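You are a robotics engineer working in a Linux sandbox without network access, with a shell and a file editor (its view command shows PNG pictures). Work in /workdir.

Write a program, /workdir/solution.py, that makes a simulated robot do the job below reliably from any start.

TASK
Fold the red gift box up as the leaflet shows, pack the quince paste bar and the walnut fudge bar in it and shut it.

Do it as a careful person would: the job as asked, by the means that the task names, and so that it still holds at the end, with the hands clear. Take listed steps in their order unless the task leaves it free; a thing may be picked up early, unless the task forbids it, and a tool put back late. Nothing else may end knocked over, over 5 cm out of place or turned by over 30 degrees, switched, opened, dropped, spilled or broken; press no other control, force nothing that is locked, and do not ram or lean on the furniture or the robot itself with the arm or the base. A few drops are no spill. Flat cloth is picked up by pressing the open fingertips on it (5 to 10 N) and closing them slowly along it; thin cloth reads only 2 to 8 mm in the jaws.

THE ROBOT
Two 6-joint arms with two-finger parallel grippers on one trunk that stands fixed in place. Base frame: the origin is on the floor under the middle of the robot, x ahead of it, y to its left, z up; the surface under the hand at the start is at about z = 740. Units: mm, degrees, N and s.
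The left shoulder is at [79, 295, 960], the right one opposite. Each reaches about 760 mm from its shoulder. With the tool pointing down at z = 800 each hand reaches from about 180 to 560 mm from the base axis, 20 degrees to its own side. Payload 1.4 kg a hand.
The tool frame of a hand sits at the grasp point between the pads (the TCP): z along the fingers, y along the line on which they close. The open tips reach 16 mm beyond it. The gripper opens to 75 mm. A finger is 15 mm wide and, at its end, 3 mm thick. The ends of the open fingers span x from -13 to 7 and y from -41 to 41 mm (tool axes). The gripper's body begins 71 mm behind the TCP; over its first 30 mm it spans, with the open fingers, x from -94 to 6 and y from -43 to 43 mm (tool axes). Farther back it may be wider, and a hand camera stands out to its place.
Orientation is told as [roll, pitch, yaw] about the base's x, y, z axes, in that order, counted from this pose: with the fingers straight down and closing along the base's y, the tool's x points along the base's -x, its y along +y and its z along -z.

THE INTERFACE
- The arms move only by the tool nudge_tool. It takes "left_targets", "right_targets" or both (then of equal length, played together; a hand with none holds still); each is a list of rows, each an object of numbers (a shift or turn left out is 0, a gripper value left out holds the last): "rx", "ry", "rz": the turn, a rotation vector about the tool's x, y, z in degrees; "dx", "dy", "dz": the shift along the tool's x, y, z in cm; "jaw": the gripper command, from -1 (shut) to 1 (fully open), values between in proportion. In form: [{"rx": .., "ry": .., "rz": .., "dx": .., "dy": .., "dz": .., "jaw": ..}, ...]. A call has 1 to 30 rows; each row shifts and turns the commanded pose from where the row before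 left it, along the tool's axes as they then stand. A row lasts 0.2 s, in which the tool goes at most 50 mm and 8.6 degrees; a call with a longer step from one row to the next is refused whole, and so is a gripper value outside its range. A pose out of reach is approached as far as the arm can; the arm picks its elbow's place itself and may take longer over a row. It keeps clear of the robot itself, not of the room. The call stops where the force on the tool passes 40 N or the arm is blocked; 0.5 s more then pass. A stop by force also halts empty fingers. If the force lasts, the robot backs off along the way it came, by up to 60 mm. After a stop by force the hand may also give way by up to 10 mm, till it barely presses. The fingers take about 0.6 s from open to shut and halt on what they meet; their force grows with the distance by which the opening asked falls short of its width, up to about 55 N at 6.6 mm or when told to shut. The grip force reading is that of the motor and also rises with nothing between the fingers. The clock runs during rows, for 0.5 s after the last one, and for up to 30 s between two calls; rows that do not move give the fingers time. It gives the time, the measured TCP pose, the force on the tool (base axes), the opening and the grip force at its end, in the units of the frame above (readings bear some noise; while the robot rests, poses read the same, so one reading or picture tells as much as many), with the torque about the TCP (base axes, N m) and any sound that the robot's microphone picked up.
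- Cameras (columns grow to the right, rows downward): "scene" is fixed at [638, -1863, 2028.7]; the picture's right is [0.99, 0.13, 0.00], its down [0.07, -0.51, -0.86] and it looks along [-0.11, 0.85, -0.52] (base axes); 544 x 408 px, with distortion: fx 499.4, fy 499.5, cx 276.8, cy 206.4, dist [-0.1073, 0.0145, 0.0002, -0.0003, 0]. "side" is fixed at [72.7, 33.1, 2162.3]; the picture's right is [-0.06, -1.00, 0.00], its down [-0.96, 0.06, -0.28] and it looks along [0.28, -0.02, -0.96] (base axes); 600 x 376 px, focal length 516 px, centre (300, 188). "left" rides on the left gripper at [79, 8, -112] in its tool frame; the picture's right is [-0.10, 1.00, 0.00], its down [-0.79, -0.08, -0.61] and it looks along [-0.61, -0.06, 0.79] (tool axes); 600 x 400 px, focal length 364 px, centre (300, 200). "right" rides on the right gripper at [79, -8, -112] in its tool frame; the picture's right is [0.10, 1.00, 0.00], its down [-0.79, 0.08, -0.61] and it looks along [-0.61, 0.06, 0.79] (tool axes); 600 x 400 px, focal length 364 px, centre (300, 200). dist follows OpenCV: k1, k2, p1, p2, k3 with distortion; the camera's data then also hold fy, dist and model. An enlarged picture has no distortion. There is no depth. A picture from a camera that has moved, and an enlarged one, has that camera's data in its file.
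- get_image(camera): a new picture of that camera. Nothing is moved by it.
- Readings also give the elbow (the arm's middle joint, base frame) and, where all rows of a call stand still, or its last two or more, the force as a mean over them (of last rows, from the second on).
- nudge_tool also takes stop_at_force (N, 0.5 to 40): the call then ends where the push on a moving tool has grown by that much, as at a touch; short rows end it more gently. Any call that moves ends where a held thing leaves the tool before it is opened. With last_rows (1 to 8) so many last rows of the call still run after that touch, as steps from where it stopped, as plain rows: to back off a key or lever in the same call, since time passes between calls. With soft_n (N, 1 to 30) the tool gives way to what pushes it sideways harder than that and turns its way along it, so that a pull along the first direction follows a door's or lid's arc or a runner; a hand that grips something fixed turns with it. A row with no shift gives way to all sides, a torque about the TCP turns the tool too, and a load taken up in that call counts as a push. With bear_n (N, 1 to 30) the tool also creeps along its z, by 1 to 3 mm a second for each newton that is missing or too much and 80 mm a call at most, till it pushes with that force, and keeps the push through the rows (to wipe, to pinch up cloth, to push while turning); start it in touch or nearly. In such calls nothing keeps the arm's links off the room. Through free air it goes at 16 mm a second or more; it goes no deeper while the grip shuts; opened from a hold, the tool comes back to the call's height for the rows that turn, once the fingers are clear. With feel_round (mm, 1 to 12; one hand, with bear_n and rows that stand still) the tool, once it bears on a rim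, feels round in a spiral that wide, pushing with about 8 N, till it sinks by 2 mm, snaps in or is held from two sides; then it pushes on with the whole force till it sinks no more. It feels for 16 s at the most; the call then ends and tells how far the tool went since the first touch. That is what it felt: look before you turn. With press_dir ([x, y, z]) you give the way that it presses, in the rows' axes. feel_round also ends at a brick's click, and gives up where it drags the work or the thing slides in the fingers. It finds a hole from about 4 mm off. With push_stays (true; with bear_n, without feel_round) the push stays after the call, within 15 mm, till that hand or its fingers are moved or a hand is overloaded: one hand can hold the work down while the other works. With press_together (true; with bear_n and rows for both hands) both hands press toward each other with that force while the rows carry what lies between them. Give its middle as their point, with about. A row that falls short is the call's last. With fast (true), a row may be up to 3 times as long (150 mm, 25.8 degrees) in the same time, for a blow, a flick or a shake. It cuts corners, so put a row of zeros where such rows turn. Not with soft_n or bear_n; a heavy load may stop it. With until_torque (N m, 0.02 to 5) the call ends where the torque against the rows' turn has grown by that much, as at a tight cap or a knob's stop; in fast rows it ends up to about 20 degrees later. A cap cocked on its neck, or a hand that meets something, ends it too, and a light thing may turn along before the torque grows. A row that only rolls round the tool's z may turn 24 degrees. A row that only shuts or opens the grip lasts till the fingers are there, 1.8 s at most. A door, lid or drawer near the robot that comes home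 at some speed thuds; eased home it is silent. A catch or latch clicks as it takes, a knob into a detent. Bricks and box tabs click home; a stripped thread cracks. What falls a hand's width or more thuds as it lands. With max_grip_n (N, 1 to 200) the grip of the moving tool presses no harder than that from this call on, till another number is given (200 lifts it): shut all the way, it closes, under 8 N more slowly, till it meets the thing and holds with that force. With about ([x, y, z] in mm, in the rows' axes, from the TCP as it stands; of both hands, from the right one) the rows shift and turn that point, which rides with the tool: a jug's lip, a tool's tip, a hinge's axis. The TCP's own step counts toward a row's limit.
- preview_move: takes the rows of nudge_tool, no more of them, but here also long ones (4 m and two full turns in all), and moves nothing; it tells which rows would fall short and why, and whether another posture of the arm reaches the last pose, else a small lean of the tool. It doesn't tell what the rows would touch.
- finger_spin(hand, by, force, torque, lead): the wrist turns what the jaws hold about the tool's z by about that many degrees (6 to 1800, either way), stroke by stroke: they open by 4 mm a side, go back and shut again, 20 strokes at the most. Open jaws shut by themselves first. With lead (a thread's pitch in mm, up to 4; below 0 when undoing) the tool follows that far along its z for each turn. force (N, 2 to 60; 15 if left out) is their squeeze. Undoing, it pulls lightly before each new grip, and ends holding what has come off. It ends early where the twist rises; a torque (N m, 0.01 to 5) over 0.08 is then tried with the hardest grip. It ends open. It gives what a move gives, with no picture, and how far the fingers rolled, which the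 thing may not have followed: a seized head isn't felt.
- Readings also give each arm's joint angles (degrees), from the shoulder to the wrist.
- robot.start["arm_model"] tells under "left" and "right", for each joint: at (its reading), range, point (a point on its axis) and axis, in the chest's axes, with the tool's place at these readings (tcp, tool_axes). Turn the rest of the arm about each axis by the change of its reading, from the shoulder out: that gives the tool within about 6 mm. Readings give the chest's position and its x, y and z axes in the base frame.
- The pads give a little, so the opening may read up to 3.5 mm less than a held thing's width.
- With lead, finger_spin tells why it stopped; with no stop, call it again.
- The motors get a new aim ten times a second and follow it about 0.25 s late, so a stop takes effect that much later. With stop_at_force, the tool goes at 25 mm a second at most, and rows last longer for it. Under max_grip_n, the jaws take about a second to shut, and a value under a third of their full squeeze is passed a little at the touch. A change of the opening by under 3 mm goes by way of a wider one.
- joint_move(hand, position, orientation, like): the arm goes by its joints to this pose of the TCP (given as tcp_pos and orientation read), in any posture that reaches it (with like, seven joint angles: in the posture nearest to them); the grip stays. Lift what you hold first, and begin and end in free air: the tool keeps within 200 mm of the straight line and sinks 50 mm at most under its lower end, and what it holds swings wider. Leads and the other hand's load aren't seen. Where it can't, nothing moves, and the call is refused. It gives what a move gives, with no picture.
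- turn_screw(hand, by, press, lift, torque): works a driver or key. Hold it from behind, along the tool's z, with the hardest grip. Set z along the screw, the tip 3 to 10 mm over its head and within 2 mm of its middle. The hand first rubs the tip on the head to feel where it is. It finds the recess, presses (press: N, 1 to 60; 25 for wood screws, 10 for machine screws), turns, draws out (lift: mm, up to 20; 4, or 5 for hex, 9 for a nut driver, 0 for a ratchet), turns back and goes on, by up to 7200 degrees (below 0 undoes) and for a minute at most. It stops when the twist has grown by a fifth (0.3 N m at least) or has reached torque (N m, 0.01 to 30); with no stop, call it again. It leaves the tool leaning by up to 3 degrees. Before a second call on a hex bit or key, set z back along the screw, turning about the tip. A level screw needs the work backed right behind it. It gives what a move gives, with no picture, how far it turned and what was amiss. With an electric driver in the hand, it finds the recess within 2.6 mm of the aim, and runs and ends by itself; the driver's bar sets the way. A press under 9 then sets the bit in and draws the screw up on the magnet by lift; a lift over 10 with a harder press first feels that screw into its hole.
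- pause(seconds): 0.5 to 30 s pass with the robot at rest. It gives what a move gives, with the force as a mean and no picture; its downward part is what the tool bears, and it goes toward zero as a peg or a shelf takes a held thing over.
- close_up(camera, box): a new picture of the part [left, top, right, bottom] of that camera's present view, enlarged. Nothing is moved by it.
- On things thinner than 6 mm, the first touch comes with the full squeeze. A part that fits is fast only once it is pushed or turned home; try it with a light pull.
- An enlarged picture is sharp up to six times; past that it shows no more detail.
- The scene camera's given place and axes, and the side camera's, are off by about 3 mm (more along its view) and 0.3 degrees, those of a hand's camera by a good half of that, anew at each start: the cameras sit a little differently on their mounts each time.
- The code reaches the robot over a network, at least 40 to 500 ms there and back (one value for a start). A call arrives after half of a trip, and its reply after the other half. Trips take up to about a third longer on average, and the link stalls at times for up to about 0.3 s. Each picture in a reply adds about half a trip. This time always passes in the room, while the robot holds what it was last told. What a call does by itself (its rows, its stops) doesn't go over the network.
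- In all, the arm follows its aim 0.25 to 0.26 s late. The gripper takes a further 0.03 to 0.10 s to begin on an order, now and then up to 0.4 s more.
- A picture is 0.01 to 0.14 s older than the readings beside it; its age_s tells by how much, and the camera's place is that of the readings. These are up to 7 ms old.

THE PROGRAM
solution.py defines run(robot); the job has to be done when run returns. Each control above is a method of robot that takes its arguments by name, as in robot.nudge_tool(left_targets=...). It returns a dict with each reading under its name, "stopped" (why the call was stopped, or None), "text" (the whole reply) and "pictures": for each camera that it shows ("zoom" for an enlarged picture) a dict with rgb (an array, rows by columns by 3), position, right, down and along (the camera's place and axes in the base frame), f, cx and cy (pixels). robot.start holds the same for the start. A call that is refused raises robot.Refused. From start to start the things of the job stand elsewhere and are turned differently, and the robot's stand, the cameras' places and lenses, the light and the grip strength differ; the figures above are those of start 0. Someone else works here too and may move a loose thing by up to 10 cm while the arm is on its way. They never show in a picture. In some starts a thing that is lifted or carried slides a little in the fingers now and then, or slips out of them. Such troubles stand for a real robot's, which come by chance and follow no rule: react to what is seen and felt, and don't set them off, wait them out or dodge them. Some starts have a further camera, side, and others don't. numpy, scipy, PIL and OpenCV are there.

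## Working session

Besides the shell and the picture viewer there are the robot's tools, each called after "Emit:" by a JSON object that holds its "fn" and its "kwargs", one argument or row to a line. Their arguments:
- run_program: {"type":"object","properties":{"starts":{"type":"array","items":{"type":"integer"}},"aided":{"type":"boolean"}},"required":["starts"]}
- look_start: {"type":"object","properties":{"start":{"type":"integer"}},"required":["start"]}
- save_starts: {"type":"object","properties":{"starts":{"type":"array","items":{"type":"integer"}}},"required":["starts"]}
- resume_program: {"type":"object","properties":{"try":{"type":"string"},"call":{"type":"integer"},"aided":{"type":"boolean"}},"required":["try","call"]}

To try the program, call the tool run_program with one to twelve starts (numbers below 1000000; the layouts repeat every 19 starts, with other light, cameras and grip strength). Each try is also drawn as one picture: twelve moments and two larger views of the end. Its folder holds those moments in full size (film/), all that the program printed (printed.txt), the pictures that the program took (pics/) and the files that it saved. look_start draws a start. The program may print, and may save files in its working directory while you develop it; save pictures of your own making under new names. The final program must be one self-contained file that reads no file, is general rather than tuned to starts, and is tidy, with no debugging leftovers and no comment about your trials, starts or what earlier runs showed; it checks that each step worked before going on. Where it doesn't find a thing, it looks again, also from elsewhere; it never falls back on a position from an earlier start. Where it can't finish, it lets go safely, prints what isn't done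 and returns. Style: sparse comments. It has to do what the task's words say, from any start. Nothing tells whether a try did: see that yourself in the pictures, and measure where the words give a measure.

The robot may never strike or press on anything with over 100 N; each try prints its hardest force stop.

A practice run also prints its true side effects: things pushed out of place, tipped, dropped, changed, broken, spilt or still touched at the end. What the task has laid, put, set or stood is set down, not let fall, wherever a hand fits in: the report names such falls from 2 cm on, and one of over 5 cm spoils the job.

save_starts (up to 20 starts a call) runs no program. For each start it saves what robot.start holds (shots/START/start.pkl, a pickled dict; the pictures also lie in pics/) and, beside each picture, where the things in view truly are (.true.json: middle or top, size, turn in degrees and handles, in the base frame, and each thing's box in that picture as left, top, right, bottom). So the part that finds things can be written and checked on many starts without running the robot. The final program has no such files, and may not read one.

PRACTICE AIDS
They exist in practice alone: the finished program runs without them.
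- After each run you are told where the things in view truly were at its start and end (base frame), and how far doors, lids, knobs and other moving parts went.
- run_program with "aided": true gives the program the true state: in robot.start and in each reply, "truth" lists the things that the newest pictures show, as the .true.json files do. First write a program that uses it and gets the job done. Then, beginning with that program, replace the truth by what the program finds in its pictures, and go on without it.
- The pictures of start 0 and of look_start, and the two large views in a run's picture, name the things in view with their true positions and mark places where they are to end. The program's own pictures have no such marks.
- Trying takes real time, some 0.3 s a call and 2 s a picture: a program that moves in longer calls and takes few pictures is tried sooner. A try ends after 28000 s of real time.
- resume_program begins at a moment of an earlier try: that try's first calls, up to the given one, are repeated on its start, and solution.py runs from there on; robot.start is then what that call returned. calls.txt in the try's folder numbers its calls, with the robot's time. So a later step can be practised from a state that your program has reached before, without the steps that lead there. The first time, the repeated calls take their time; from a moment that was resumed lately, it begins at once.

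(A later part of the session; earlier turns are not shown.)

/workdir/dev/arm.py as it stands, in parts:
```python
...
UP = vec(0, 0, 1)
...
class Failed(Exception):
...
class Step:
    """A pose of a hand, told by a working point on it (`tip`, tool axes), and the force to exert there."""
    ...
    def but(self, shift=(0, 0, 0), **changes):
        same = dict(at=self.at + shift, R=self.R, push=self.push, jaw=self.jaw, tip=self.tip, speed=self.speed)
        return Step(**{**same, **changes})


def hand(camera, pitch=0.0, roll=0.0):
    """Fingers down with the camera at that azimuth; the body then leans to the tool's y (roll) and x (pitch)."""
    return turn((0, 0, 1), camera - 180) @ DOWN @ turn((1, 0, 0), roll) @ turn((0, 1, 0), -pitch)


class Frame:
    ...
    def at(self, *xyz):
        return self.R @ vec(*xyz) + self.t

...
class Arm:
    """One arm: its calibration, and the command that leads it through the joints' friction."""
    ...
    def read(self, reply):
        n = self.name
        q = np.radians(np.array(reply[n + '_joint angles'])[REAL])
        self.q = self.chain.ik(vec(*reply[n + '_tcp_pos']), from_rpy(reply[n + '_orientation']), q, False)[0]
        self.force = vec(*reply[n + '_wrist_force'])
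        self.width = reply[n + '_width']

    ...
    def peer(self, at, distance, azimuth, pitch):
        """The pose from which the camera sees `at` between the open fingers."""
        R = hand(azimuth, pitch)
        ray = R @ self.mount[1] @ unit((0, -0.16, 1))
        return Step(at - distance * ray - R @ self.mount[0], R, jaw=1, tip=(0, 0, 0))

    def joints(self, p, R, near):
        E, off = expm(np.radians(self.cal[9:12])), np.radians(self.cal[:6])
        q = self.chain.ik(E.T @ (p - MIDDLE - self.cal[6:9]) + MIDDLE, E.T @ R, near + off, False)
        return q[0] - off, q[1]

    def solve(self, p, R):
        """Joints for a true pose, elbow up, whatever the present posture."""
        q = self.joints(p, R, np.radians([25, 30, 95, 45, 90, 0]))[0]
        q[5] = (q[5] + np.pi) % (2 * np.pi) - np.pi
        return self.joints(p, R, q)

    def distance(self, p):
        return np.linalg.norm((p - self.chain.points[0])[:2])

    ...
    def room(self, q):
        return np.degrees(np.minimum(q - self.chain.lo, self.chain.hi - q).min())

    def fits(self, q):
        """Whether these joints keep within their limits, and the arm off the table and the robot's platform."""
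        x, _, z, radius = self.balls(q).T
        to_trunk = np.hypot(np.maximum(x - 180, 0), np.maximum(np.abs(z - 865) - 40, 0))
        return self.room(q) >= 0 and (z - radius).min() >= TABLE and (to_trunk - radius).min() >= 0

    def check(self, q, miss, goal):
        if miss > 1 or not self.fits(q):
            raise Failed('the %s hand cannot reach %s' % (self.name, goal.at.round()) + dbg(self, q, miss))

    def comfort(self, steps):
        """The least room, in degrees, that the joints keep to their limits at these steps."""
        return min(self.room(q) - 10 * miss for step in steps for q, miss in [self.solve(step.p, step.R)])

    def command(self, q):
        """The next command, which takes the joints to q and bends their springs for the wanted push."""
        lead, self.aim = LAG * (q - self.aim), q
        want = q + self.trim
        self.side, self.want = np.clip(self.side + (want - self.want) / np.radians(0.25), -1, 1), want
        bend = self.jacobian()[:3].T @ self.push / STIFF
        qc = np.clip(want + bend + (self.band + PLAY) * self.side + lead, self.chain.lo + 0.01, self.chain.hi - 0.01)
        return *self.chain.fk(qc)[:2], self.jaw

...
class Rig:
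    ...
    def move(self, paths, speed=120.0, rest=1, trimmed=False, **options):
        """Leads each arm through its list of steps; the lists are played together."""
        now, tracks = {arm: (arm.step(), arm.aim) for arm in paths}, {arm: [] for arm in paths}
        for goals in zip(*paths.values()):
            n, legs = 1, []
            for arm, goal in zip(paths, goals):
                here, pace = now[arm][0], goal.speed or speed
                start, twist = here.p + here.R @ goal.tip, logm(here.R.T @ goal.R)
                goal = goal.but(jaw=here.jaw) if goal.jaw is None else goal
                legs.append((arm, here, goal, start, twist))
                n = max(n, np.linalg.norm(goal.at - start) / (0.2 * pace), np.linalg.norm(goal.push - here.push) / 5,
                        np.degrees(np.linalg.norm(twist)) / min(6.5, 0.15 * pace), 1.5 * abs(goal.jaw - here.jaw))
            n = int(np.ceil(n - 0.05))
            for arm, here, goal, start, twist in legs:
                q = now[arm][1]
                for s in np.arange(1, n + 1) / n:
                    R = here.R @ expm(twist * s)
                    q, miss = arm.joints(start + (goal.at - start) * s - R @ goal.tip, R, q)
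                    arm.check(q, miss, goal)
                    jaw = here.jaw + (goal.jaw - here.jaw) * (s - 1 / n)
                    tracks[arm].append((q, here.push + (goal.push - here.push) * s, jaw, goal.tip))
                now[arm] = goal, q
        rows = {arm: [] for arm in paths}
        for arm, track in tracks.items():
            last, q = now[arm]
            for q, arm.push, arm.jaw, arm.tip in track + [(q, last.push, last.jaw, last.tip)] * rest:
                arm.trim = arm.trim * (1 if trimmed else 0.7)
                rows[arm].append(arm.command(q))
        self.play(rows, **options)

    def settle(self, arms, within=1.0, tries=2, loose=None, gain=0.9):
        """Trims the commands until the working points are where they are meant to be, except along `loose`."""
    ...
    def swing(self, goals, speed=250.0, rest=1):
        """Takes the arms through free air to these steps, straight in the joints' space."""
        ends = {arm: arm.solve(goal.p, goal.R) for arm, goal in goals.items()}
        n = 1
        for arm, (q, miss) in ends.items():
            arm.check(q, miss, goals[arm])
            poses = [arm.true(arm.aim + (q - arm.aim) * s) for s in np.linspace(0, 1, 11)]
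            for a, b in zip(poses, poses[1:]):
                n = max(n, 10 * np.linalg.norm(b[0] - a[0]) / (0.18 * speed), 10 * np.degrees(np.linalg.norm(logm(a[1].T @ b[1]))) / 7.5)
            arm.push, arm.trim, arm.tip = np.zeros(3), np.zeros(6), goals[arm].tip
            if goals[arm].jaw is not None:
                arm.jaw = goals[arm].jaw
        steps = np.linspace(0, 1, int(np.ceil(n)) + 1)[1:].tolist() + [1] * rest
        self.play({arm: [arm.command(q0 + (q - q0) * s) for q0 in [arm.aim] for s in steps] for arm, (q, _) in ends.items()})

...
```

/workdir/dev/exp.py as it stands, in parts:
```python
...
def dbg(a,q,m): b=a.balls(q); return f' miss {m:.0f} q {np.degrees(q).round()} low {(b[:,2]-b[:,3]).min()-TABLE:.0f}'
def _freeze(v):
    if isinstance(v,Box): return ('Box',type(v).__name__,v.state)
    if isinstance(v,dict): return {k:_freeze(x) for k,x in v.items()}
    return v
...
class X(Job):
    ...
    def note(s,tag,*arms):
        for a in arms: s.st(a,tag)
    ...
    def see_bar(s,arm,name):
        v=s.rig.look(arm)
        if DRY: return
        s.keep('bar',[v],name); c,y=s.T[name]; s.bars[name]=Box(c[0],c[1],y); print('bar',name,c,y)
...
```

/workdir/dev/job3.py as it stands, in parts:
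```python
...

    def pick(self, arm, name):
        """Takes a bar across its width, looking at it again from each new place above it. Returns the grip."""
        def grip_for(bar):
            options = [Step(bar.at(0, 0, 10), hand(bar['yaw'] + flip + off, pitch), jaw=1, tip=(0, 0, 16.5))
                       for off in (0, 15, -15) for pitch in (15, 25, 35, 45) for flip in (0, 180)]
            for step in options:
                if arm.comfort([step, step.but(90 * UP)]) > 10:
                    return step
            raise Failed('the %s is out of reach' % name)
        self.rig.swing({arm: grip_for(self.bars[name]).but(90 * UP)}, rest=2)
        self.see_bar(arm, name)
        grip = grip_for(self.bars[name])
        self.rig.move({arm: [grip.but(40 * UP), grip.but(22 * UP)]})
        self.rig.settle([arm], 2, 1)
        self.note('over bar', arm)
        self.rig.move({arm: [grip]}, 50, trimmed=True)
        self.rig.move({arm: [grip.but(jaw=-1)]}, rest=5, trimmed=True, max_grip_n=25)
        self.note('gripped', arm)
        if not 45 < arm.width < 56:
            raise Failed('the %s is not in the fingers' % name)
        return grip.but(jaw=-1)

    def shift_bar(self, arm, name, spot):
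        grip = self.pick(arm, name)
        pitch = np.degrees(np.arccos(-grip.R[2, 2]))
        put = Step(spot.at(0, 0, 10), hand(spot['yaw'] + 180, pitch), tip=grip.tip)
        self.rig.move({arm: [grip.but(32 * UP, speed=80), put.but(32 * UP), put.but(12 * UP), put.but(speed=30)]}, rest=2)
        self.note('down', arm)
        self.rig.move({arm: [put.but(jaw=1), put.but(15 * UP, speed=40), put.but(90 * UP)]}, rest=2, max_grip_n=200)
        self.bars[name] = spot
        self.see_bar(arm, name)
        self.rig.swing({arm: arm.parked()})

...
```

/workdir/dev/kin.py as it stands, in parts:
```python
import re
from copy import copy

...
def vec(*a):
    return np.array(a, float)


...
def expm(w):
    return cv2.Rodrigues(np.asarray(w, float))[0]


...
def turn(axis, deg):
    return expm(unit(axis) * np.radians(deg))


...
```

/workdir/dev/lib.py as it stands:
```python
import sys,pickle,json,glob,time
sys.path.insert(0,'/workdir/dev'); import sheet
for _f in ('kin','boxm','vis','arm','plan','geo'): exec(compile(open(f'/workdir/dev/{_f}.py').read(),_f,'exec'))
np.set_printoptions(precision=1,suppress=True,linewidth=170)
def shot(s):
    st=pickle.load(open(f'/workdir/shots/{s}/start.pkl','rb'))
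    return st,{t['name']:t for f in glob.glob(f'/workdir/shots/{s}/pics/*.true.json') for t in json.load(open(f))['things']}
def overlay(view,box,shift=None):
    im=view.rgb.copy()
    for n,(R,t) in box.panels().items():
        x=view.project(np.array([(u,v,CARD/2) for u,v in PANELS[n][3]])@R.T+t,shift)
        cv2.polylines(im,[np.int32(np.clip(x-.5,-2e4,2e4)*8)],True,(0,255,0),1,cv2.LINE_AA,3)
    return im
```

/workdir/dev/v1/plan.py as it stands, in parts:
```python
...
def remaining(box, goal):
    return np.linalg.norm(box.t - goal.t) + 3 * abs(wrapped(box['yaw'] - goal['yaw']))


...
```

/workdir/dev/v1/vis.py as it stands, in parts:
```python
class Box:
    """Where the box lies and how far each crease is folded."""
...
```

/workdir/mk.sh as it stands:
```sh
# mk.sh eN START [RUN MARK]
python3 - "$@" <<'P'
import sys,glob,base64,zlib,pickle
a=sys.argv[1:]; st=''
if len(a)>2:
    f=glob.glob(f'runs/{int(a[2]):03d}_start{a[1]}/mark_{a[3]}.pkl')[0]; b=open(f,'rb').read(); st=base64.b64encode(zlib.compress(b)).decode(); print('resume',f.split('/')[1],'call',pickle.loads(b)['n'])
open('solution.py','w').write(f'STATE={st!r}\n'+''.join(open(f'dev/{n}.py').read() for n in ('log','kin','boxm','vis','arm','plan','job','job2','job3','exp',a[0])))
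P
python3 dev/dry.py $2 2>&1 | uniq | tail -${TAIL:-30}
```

```bash
cd /workdir; sed -i 's/^from copy import copy/from contextlib import suppress\nfrom copy import copy/' dev/kin.py; sh mk.sh e30 0 | tail -5; (for s in 2 6; do echo s$s; python3 dev/dry.py $s 2>&1 | uniq | tail -5; done) > /tmp/a.txt & (for s in 7 14; do echo s$s; python3 dev/dry.py $s 2>&1 | uniq | tail -5; done) > /tmp/b.txt; wait; cat /tmp/a.txt /tmp/b.txt
```

```text
== no pose left [15, 103, 0]
sim time 607.699999999998
s2
sim time 603.9999999999973
s6
Starting over: the quince paste bar is out of reach
== NOT DONE the quince paste bar is not packed
sim time 444.49999999998835
s7
Starting over: the right hand cannot reach [339. 101. 940.] miss 0 q [ 56.  57.  24.  90. 102.  54.] low 283
== NOT DONE the box is not turned
sim time 201.29999999999862
s14
sim time 631.4000000000011
```

```bash
cd /workdir; cat > dryall.sh <<'P'
export OMP_NUM_THREADS=1 OPENBLAS_NUM_THREADS=1
echo ${@:-$(seq 0 18)} | tr ' ' '\n' | xargs -P2 -I{} sh -c 'echo "s{} $(python3 dev/dry.py {} 2>&1 | uniq | tail -4 | cut -c1-170)"'
P
time sh dryall.sh
```

```text
s0 == no pose left [15, 103, 0]
sim time 607.699999999998
s1 sim time 638.6000000000024
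s2 sim time 603.9999999999973
s3 == no pose right [15, 103, 0]
sim time 606.8999999999979
s4 sim time 605.5999999999976
s5 sim time 607.199999999998
s7 Starting over: the right hand cannot reach [339. 101. 940.] miss 0 q [ 56.  57.  24.  90. 102.  54.] low 283
== NOT DONE the box is not turned
sim time 201.29999999999862
s6 Starting over: the quince paste bar is out of reach
== NOT DONE the quince paste bar is not packed
sim time 444.49999999998835
s8 Starting over: the right hand cannot reach [ 284. -345.  790.] miss 0 q [-11.  -3. 145.  23.  92.   7.] low 150
== NOT DONE the walnut fudge bar is not packed
sim time 488.999999999986
s9 == no pose left [15, 103, 0]
== no pose right [15, 103, 0]
sim time 605.9999999999977
s10 sim time 607.9999999999981
s11 == no pose left [15, 103, 0]
sim time 626.6000000000003
s12 sim time 639.4000000000025
s13 == no pose left [15, 103, 0]
sim time 609.3999999999984
s14 sim time 631.4000000000011
s15 == no pose left [15, 103, 0]
sim time 605.8999999999977
s16 == no pose left [15, 103, 0]
== no pose right [15, 103, 0]
sim time 620.8999999999992
s18 == no pose right [15, 103, 0]
Starting over: the left hand cannot reach [288. 321. 790.] miss 0 q [ -5.  -2. 145.  23.  88.  -8.] low 150
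== NOT DONE the quince paste bar is in the way
sim time 83.9000000000004
s17 sim time 623.0999999999995
real	3m29.453s
user	6m39.126s
sys	0m3.807s
```

```bash
cd /workdir; python3 - <<'P'
exec(open('dev/lib.py').read())
for s in range(38):
    st,T=shot(s); b=T['red gift box']; 
    f=lambda n:('%4d %4d %4d'%(*T[n]['centre'][:2],T[n]['yaw'])) if n in T else 'None'
    print(s,'box',f('red gift box'),'| q',f('quince paste bar'),'| w',f('walnut fudge bar'),'|',np.round(st['chest position']),list(st['pictures']))
P
```

```text
0 box  435  115  162 | q  457  444  -89 | w  436 -278 -136 | [ -0.  -0. 960.] ['scene', 'right', 'left', 'side']
1 box  463  174  -92 | q  502  528 -118 | w  557 -298   82 | [ -0.  -0. 960.] ['scene', 'right', 'left', 'side']
2 box  497   45 -157 | q  515  239  -14 | w  487 -376   42 | [ -0.  -0. 960.] ['scene', 'right', 'left', 'side']
3 box  427 -131 -100 | q  458  297   46 | w  523 -435  -40 | [ -0.  -0. 960.] ['scene', 'right', 'left', 'side']
4 box  434  -36  -34 | q  452  294  -84 | w  475 -403 -110 | [ -0.   0. 960.] ['scene', 'right', 'left', 'side']
5 box  426   27 -126 | q  376  271  133 | w  431 -426  148 | [ -0.  -0. 960.] ['scene', 'right', 'left', 'side']
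6 box  447  165 -122 | q  642  391  -72 | w  502 -162  150 | [  0.  -0. 960.] ['scene', 'right', 'left', 'side']
7 box  501   67  128 | q  561  396  -19 | w  568 -261   50 | [ -0.   0. 960.] ['scene', 'right', 'left', 'side']
8 box  459   -5  138 | q  347  443   88 | w  284 -345  162 | [ -0.  -0. 960.] ['scene', 'right', 'left', 'side']
9 box  361  122  -64 | q  380  521  173 | w  328 -154  -80 | [ -0.   0. 960.] ['scene', 'right', 'left', 'side']
10 box  448   83  -67 | q  451  516   -7 | w  390 -251  -54 | [  0.  -0. 960.] ['scene', 'right', 'left', 'side']
11 box  420   75  -59 | q  486  343  -61 | w  338 -223   87 | [  0.   0. 960.] ['scene', 'right', 'left', 'side']
12 box  442  135  -96 | q  611  311   65 | w  532 -299   38 | [  0.   0. 960.] ['scene', 'right', 'left', 'side']
13 box  404  202  -60 | q  453  518   40 | w  361 -182    0 | [ -0.  -0. 960.] ['scene', 'right', 'left', 'side']
14 box  474  206  -67 | q  515  434 -116 | w  407 -271   98 | [  0.   0. 960.] ['scene', 'right', 'left', 'side']
15 box  425  115 -116 | q  482  429  139 | w  601 -161  143 | [ -0.  -0. 960.] ['scene', 'right', 'left', 'side']
16 box  363  -12  -96 | q  473  336  -87 | w  471 -267    3 | [  0.   0. 960.] ['scene', 'right', 'left', 'side']
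17 box  458  -45  -49 | q  435  341 -130 | w  392 -300  -36 | [  0.   0. 960.] ['scene', 'right', 'left', 'side']
18 box  345   61  -65 | q  288  321   -3 | w  330 -336  119 | [ -0.   0. 960.] ['scene', 'right', 'left', 'side']
19 box  435  115  162 | q  457  444  -89 | w  436 -278 -136 | [ -0.   0. 960.] ['scene', 'right', 'left', 'side']
20 box  463  174  -92 | q  502  528 -118 | w  557 -298   82 | [  0.  -0. 960.] ['scene', 'right', 'left', 'side']
21 box  497   45 -157 | q  515  239  -14 | w  487 -376   42 | [  0.  -0. 960.] ['scene', 'right', 'left', 'side']
22 box  427 -131 -100 | q  458  297   46 | w  523 -435  -40 | [  0.   0. 960.] ['scene', 'right', 'left', 'side']
23 box  434  -36  -34 | q  452  294  -84 | w  475 -403 -110 | [  0.  -0. 960.] ['scene', 'right', 'left', 'side']
24 box  426   27 -126 | q  376  271  133 | w  431 -426  148 | [ -0.  -0. 960.] ['scene', 'right', 'left', 'side']
25 box  448  165 -122 | q  643  390  -72 | w  502 -162  150 | [  0.  -0. 960.] ['scene', 'right', 'left', 'side']
26 box  501   67  128 | q  561  396  -19 | w  568 -261   50 | [ -0.  -0. 960.] ['scene', 'right', 'left', 'side']
27 box  459   -5  138 | q  347  443   88 | w  284 -345  162 | [  0.  -0. 960.] ['scene', 'right', 'left', 'side']
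28 box  361  122  -64 | q  380  521  173 | w  328 -154  -80 | [  0.   0. 960.] ['scene', 'right', 'left', 'side']
29 box  448   83  -67 | q  451  516   -7 | w  390 -251  -54 | [  0.  -0. 960.] ['scene', 'right', 'left', 'side']
30 box  420   75  -59 | q  485  343  -61 | w  338 -223   87 | [ -0.  -0. 960.] ['scene', 'right', 'left', 'side']
31 box  442  135  -96 | q  611  311   65 | w  532 -299   38 | [ -0.   0. 960.] ['scene', 'right', 'left', 'side']
32 box  404  202  -60 | q  453  518   40 | w  361 -182    0 | [ -0.   0. 960.] ['scene', 'right', 'left', 'side']
33 box  474  206  -67 | q  515  434 -116 | w  407 -271   98 | [  0.   0. 960.] ['scene', 'right', 'left', 'side']
34 box  425  115 -116 | q  482  429  139 | w  601 -161  143 | [  0.   0. 960.] ['scene', 'right', 'left', 'side']
35 box  363  -12  -96 | q  473  336  -87 | w  471 -266    3 | [ -0.   0. 960.] ['scene', 'right', 'left', 'side']
36 box  458  -45  -49 | q  435  341 -130 | w  392 -300  -36 | [ -0.   0. 960.] ['scene', 'right', 'left', 'side']
37 box  345   61  -65 | q  288  321   -3 | w  330 -336  119 | [  0.   0. 960.] ['scene', 'right', 'left', 'side']
```

```bash
cd /workdir; python3 dev/show.py 076 box 2,3,4 raw; cp pics/s.png pics/a.png; python3 dev/show.py 076 box 5,6,7 raw; cat dev/kin.py | sed -n 12,90p
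```

```text
REAL = [0, 1, 3, 4, 5, 6]


def vec(*a):
    return np.array(a, float)


def unit(v):
    v = np.asarray(v, float)
    return v / np.linalg.norm(v)


def expm(w):
    return cv2.Rodrigues(np.asarray(w, float))[0]


def logm(R):
    return Rotation.from_matrix(R).as_rotvec()


def turn(axis, deg):
    return expm(unit(axis) * np.radians(deg))


def from_rpy(rpy):
    return Rotation.from_euler('xyz', rpy, degrees=True).as_matrix() @ DOWN


def to_rpy(R):
    return Rotation.from_matrix(R @ DOWN).as_euler('xyz', degrees=True)


class Chain:
    """Kinematics of one arm in the base frame; joint angles in radians."""

    def __init__(self, model, chest):
        self.q0 = np.radians(np.array(model['at'])[REAL])
        self.lo, self.hi = np.radians(np.array(model['range'])[REAL]).T
        self.points = np.array(model['point'])[REAL] + chest
        self.axes = [unit(a) for a in np.array(model['axis'])[REAL]]
        self.tcp = np.array(model['tcp']) + chest
        self.tool = Rotation.from_matrix(np.array(model['tool_axes']).T).as_matrix()

    def fk(self, q):
        R, t = np.eye(3), np.zeros(3)
        axes, points = [], []
        for a, c, d in zip(self.axes, self.points, q - self.q0):
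            axes.append(R @ a)
            points.append(R @ c + t)
            E = expm(a * d)
            R, t = R @ E, t + R @ (c - E @ c)
        p = R @ self.tcp + t
        axes, points = np.array(axes), np.array(points)
        J = np.hstack([np.cross(axes, p - points), axes]).T
        return p, R @ self.tool, J, points

    def ik(self, p, R, q, clip=True):
        q = np.array(q, float)
        w = vec(1, 1, 1, 200, 200, 200)
        for _ in range(40):
            p1, R1, J, _ = self.fk(q)
            e = np.r_[p - p1, logm(R @ R1.T)] * w
            if np.linalg.norm(e) < 0.01:
                break
            J = J * w[:, None]
            dq = np.linalg.solve(J.T @ J + 25 * np.eye(6), J.T @ e)
            q += dq * min(1, 0.5 / np.abs(dq).max())
            if clip:
                q = np.clip(q, self.lo, self.hi)
        return q, np.linalg.norm(e)
```

View /workdir/pics/a.png

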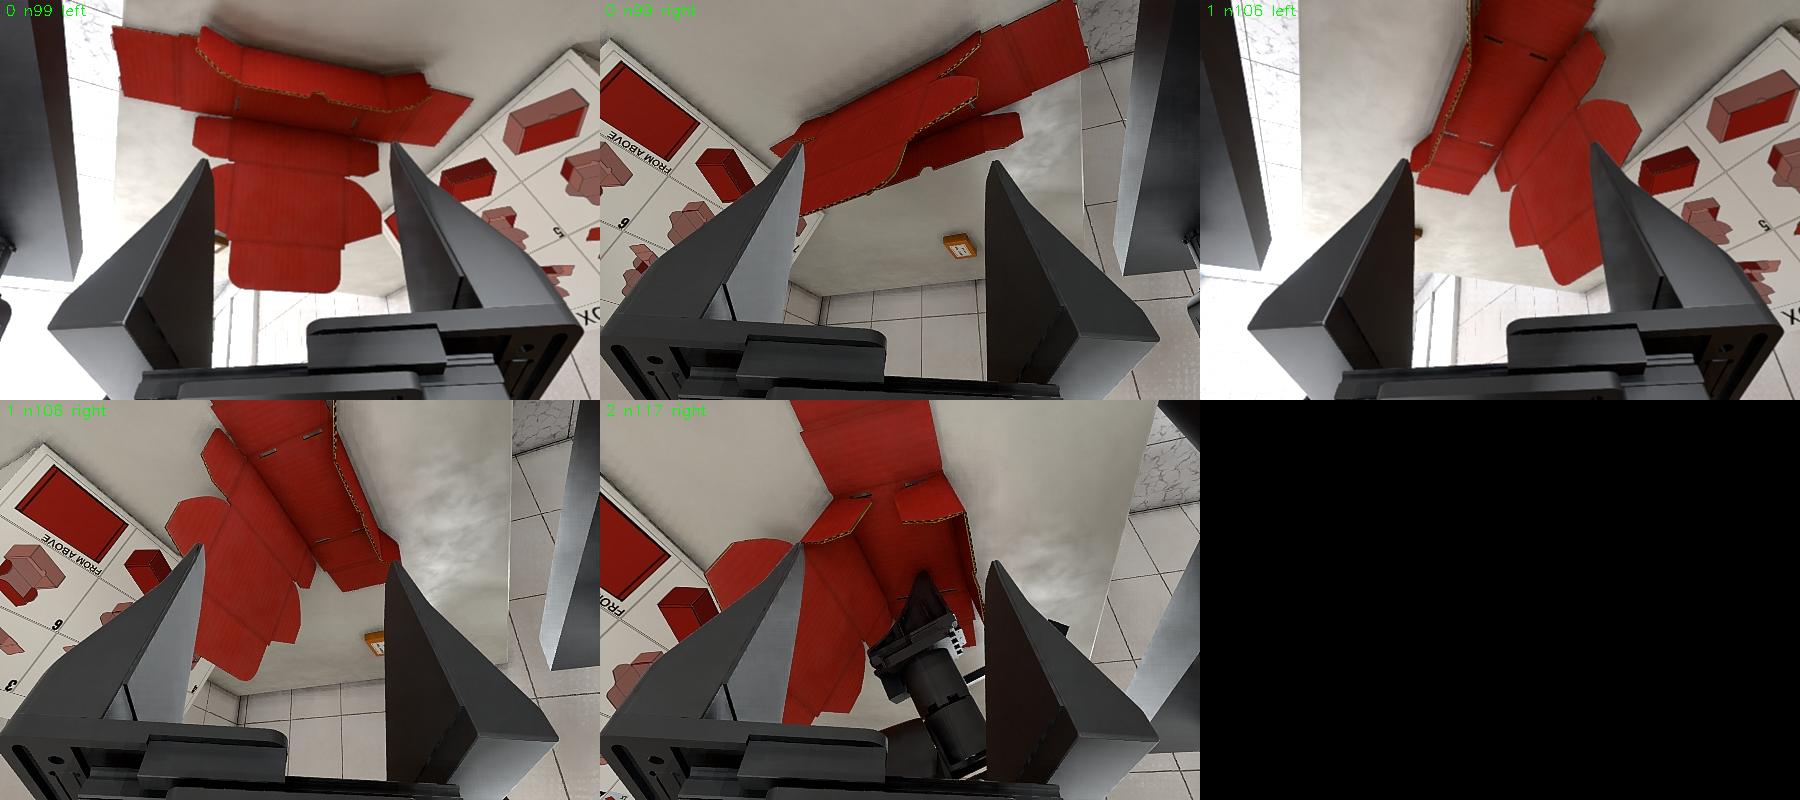

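View /workdir/pics/s.png

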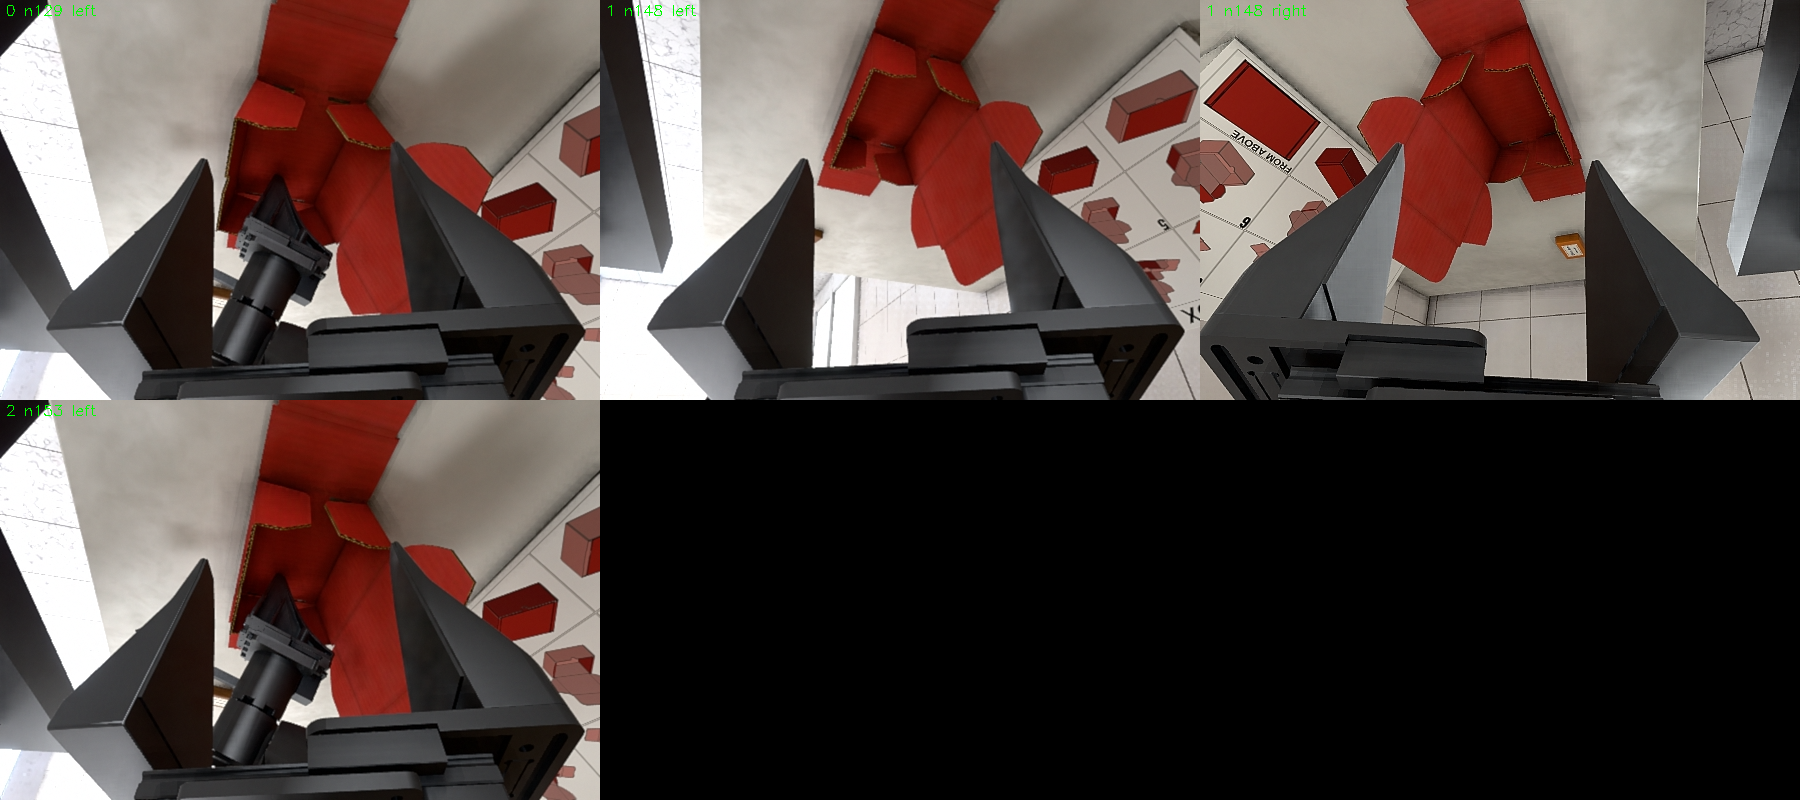

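```bash
cd /workdir; python3 dev/show.py 075_start14 bar 0,1,2,3 raw; python3 - <<'P'
exec(open('dev/lib.py').read())
st,T=shot(6); a=Arm('left',st)
for d in (480,520,560,590,620,645,665):
    p=vec(60+d,300,744); print(d,[(k,round(a.comfort([Step(p,hand(180,k))]))) for k in (0,10,20,30,40,50,60)])
P
```

```text
480 [(0, 19), (10, 44), (20, 64), (30, 73), (40, 60), (50, 50), (60, 32)]
520 [(0, -234), (10, 31), (20, 56), (30, 68), (40, 72), (50, 60), (60, 39)]
560 [(0, -624), (10, -238), (20, 44), (30, 60), (40, 66), (50, 66), (60, 46)]
590 [(0, -899), (10, -464), (20, -51), (30, 52), (40, 60), (50, 63), (60, 52)]
620 [(0, -1174), (10, -750), (20, -333), (30, 29), (40, 53), (50, 58), (60, 57)]
645 [(0, -1403), (10, -978), (20, -549), (30, -204), (40, 46), (50, 53), (60, 54)]
665 [(0, -1586), (10, -1160), (20, -743), (30, -376), (40, 23), (50, 48), (60, 51)]
```

View /workdir/pics/s.png

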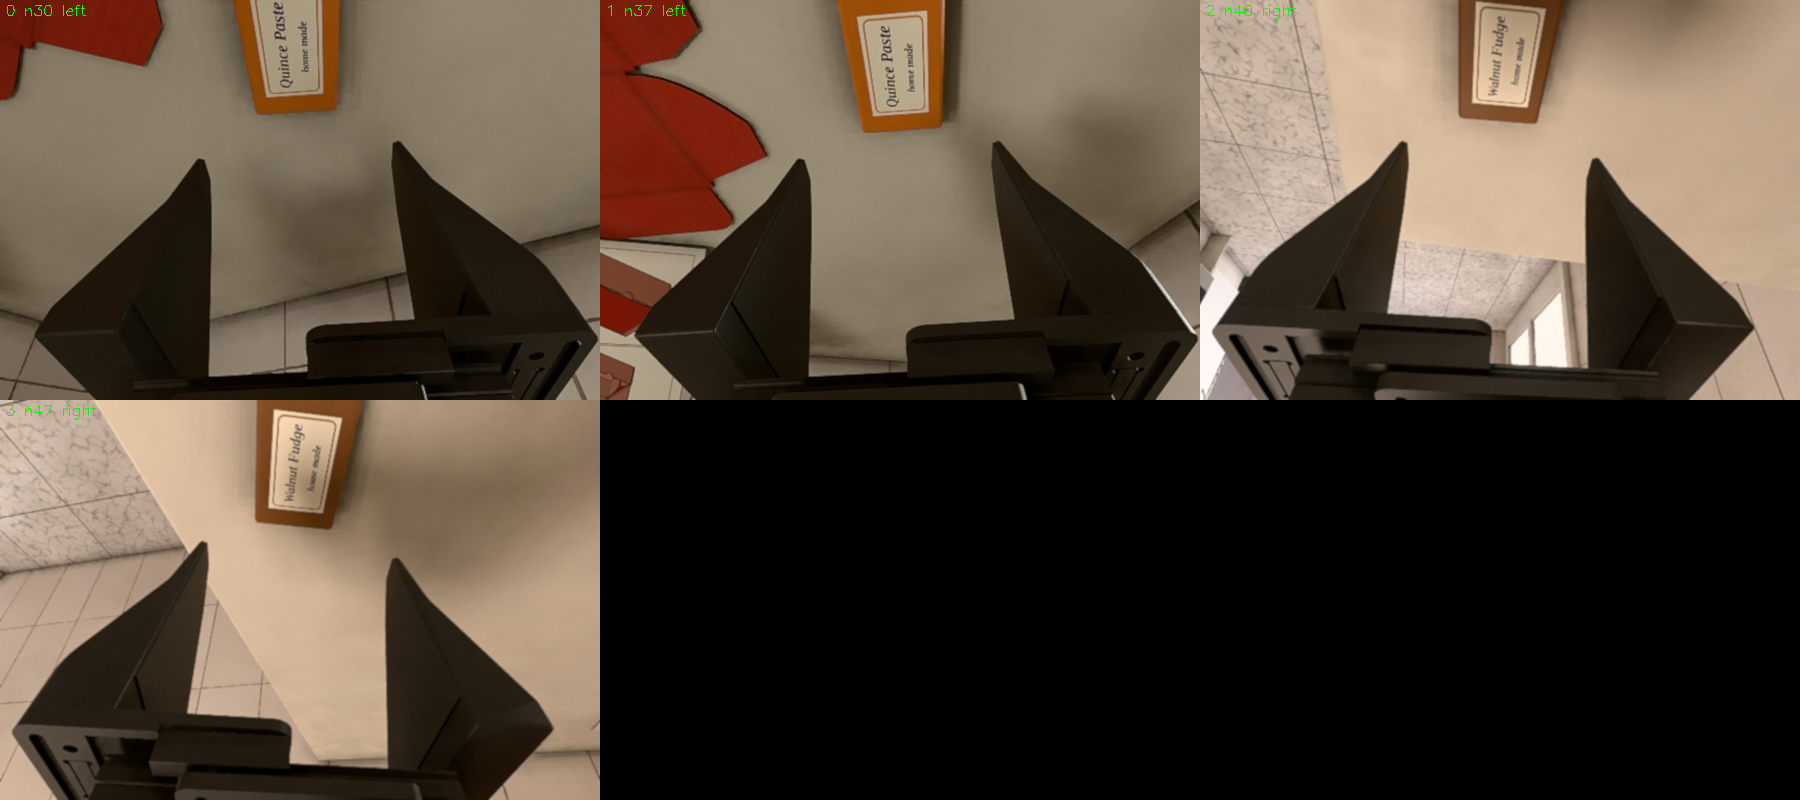

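```bash
cd /workdir; python3 - <<'P'
s=open('dev/arm.py').read()
a=s.index('    def check(self'); b=s.index('    def command(')
s=s[:a]+'''    def reach(self, step, near=None):
        """Joints for a step. Where they don't fit, the hand leans a little to or from the shoulder."""
        axis = np.cross(step.at - self.chain.points[0], UP)
        for lean in sorted(range(-8, 15, 2), key=abs):
            R = turn(axis, lean) @ step.R
            p = step.at - R @ step.tip
            q, miss = self.solve(p, R) if near is None else self.joints(p, R, near)
            if miss < 1 and self.fits(q):
                if lean: lean_note(self, step, lean)
                return q
        raise Failed('the %s hand cannot reach %s' % (self.name, step.at.round()) + dbg(self, q, miss))

    def comfort(self, steps):
        """The least room, in degrees, that the joints keep to their limits at these steps."""
        return min(self.room(q) - 10 * miss - 90 * (not self.fits(q)) for step in steps for q, miss in [self.solve(step.p, step.R)])

'''+s[b:]
s=s.replace("""                    R = here.R @ expm(twist * s)
                    q, miss = arm.joints(start + (goal.at - start) * s - R @ goal.tip, R, q)
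                    arm.check(q, miss, goal)
""","""                    q = arm.reach(Step(start + (goal.at - start) * s, here.R @ expm(twist * s), tip=goal.tip), q)
""")
s=s.replace("""        ends = {arm: arm.solve(goal.p, goal.R) for arm, goal in goals.items()}
        n = 1
        for arm, (q, miss) in ends.items():
            arm.check(q, miss, goals[arm])
""","""        ends = {arm: arm.reach(goal) for arm, goal in goals.items()}
        n = 1
        for arm, q in ends.items():
""").replace("for s in steps] for arm, (q, _) in ends.items()})","for s in steps] for arm, q in ends.items()})")
open('dev/arm.py','w').write(s)
s=open('dev/exp.py').read()
s=s.replace("def _freeze(v):","def lean_note(a,step,lean): print('== lean',a.name,lean,step.at.round())\ndef _freeze(v):")
open('dev/exp.py','w').write(s)
s=open('dev/job3.py').read()
a=s.index('    def pick(self'); b=s.index('    def shift_bar')
s=s[:a]+'''    def grip_for(self, arm, bar):
        """A grip across the bar's width that the arm can take, or None."""
        for off, pitch, flip in product((0, 15, -15), (15, 25, 6, 35), (0, 180)):
            step = Step(bar.at(0, 0, 10), hand(bar['yaw'] + flip + off, pitch), jaw=1, tip=(0, 0, 16.5))
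            if arm.comfort([step, step.but(60 * UP)]) > 8:
                return step

    def coax(self, arm, name):
        """Turns a bar that lies badly for the fingers by pushing on one of its corners."""
        bar, ways = self.bars[name], []
        for u, v in product((-1, 1), (-1, 1)):
            way = [Step(p, hand(np.degrees(np.arctan2(*(arm.chain.points[0] - p)[1::-1])), np.clip((arm.distance(p) - 430) / 4.5, 0, 50)), jaw=-1)
                   for across, w in ((58, 60), (58, 7), (-10, 7), (10, 70)) for p in [bar.at(32 * u, across * v, w)]]
            after = Box(*bar.at(0, -20 * v)[:2], bar['yaw'] - 50 * u * v)
            if arm.comfort(way) > 3:
                ways.append((self.grip_for(arm, after) is None, abs(arm.distance(after.t) - 400), way, after))
        if not ways:
            raise Failed('the %s is out of reach' % name)
        *_, way, self.bars[name] = min(ways, key=lambda option: option[:2])
        self.rig.swing({arm: way[0]})
        self.rig.move({arm: way[1:]}, 50)
        self.note('coaxed', arm)

    def pick(self, arm, name):
        """Takes a bar across its width. It is looked at till the hand stands ready right before it. Returns the grip."""
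        for _ in range(6):
            before = self.bars[name]
            grip = self.grip_for(arm, before)
            self.rig.swing({arm: grip.but(grip.R @ vec(10, 0, -80)) if grip else arm.eye_on(before.t, 300)}, rest=2)
            self.see_bar(arm, name)
            if remaining(before, self.bars[name]) < 70:
                grip = self.grip_for(arm, self.bars[name])
                if grip:
                    break
                self.coax(arm, name)
        else:
            raise Failed('the %s cannot be taken' % name)
        self.rig.move({arm: [grip.but(40 * UP), grip.but(22 * UP)]})
        self.rig.settle([arm], 2, 1)
        self.note('over bar', arm)
        self.rig.move({arm: [grip]}, 50, trimmed=True)
        self.rig.move({arm: [grip.but(jaw=-1)]}, rest=5, trimmed=True, max_grip_n=25)
        self.note('gripped', arm)
        self.check_hold(arm, name)
        return grip.but(jaw=-1)

    def check_hold(self, arm, name):
        if not 45 < arm.width < 56:
            raise Failed('the %s is not in the fingers' % name)

'''+s[b:]
open('dev/job3.py','w').write(s)
s=open('dev/arm.py').read()
s=s.replace('''    def joints(self, p, R, near):''','''    def eye_on(self, at, distance):
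        """The same with a straight wrist, from the side of the shoulder."""
        x, y, _ = self.chain.points[0] - at
        return self.peer(at, distance, np.degrees(np.arctan2(y, x)), np.clip((self.distance(at) - 400) / 9, -8, 30))

    def joints(self, p, R, near):''')
open('dev/arm.py','w').write(s)
s=open('dev/kin.py').read()
s=s.replace("from copy import copy\n","from copy import copy\nfrom itertools import product\n")
open('dev/kin.py','w').write(s)
P
sh mk.sh e30 6 | tail; sh dryall.sh 7 8 18 12
```

```text
sim time 618.3999999999994
s7 == lean right 2 [339. 101. 940.]
sim time 605.5999999999976
s8 sim time 592.699999999995
s18 == no pose left [15, 103, 0]
== no pose right [15, 103, 0]
== lean left -2 [318. -11. 841.]
sim time 601.7999999999969
s12 sim time 638.8000000000026
```

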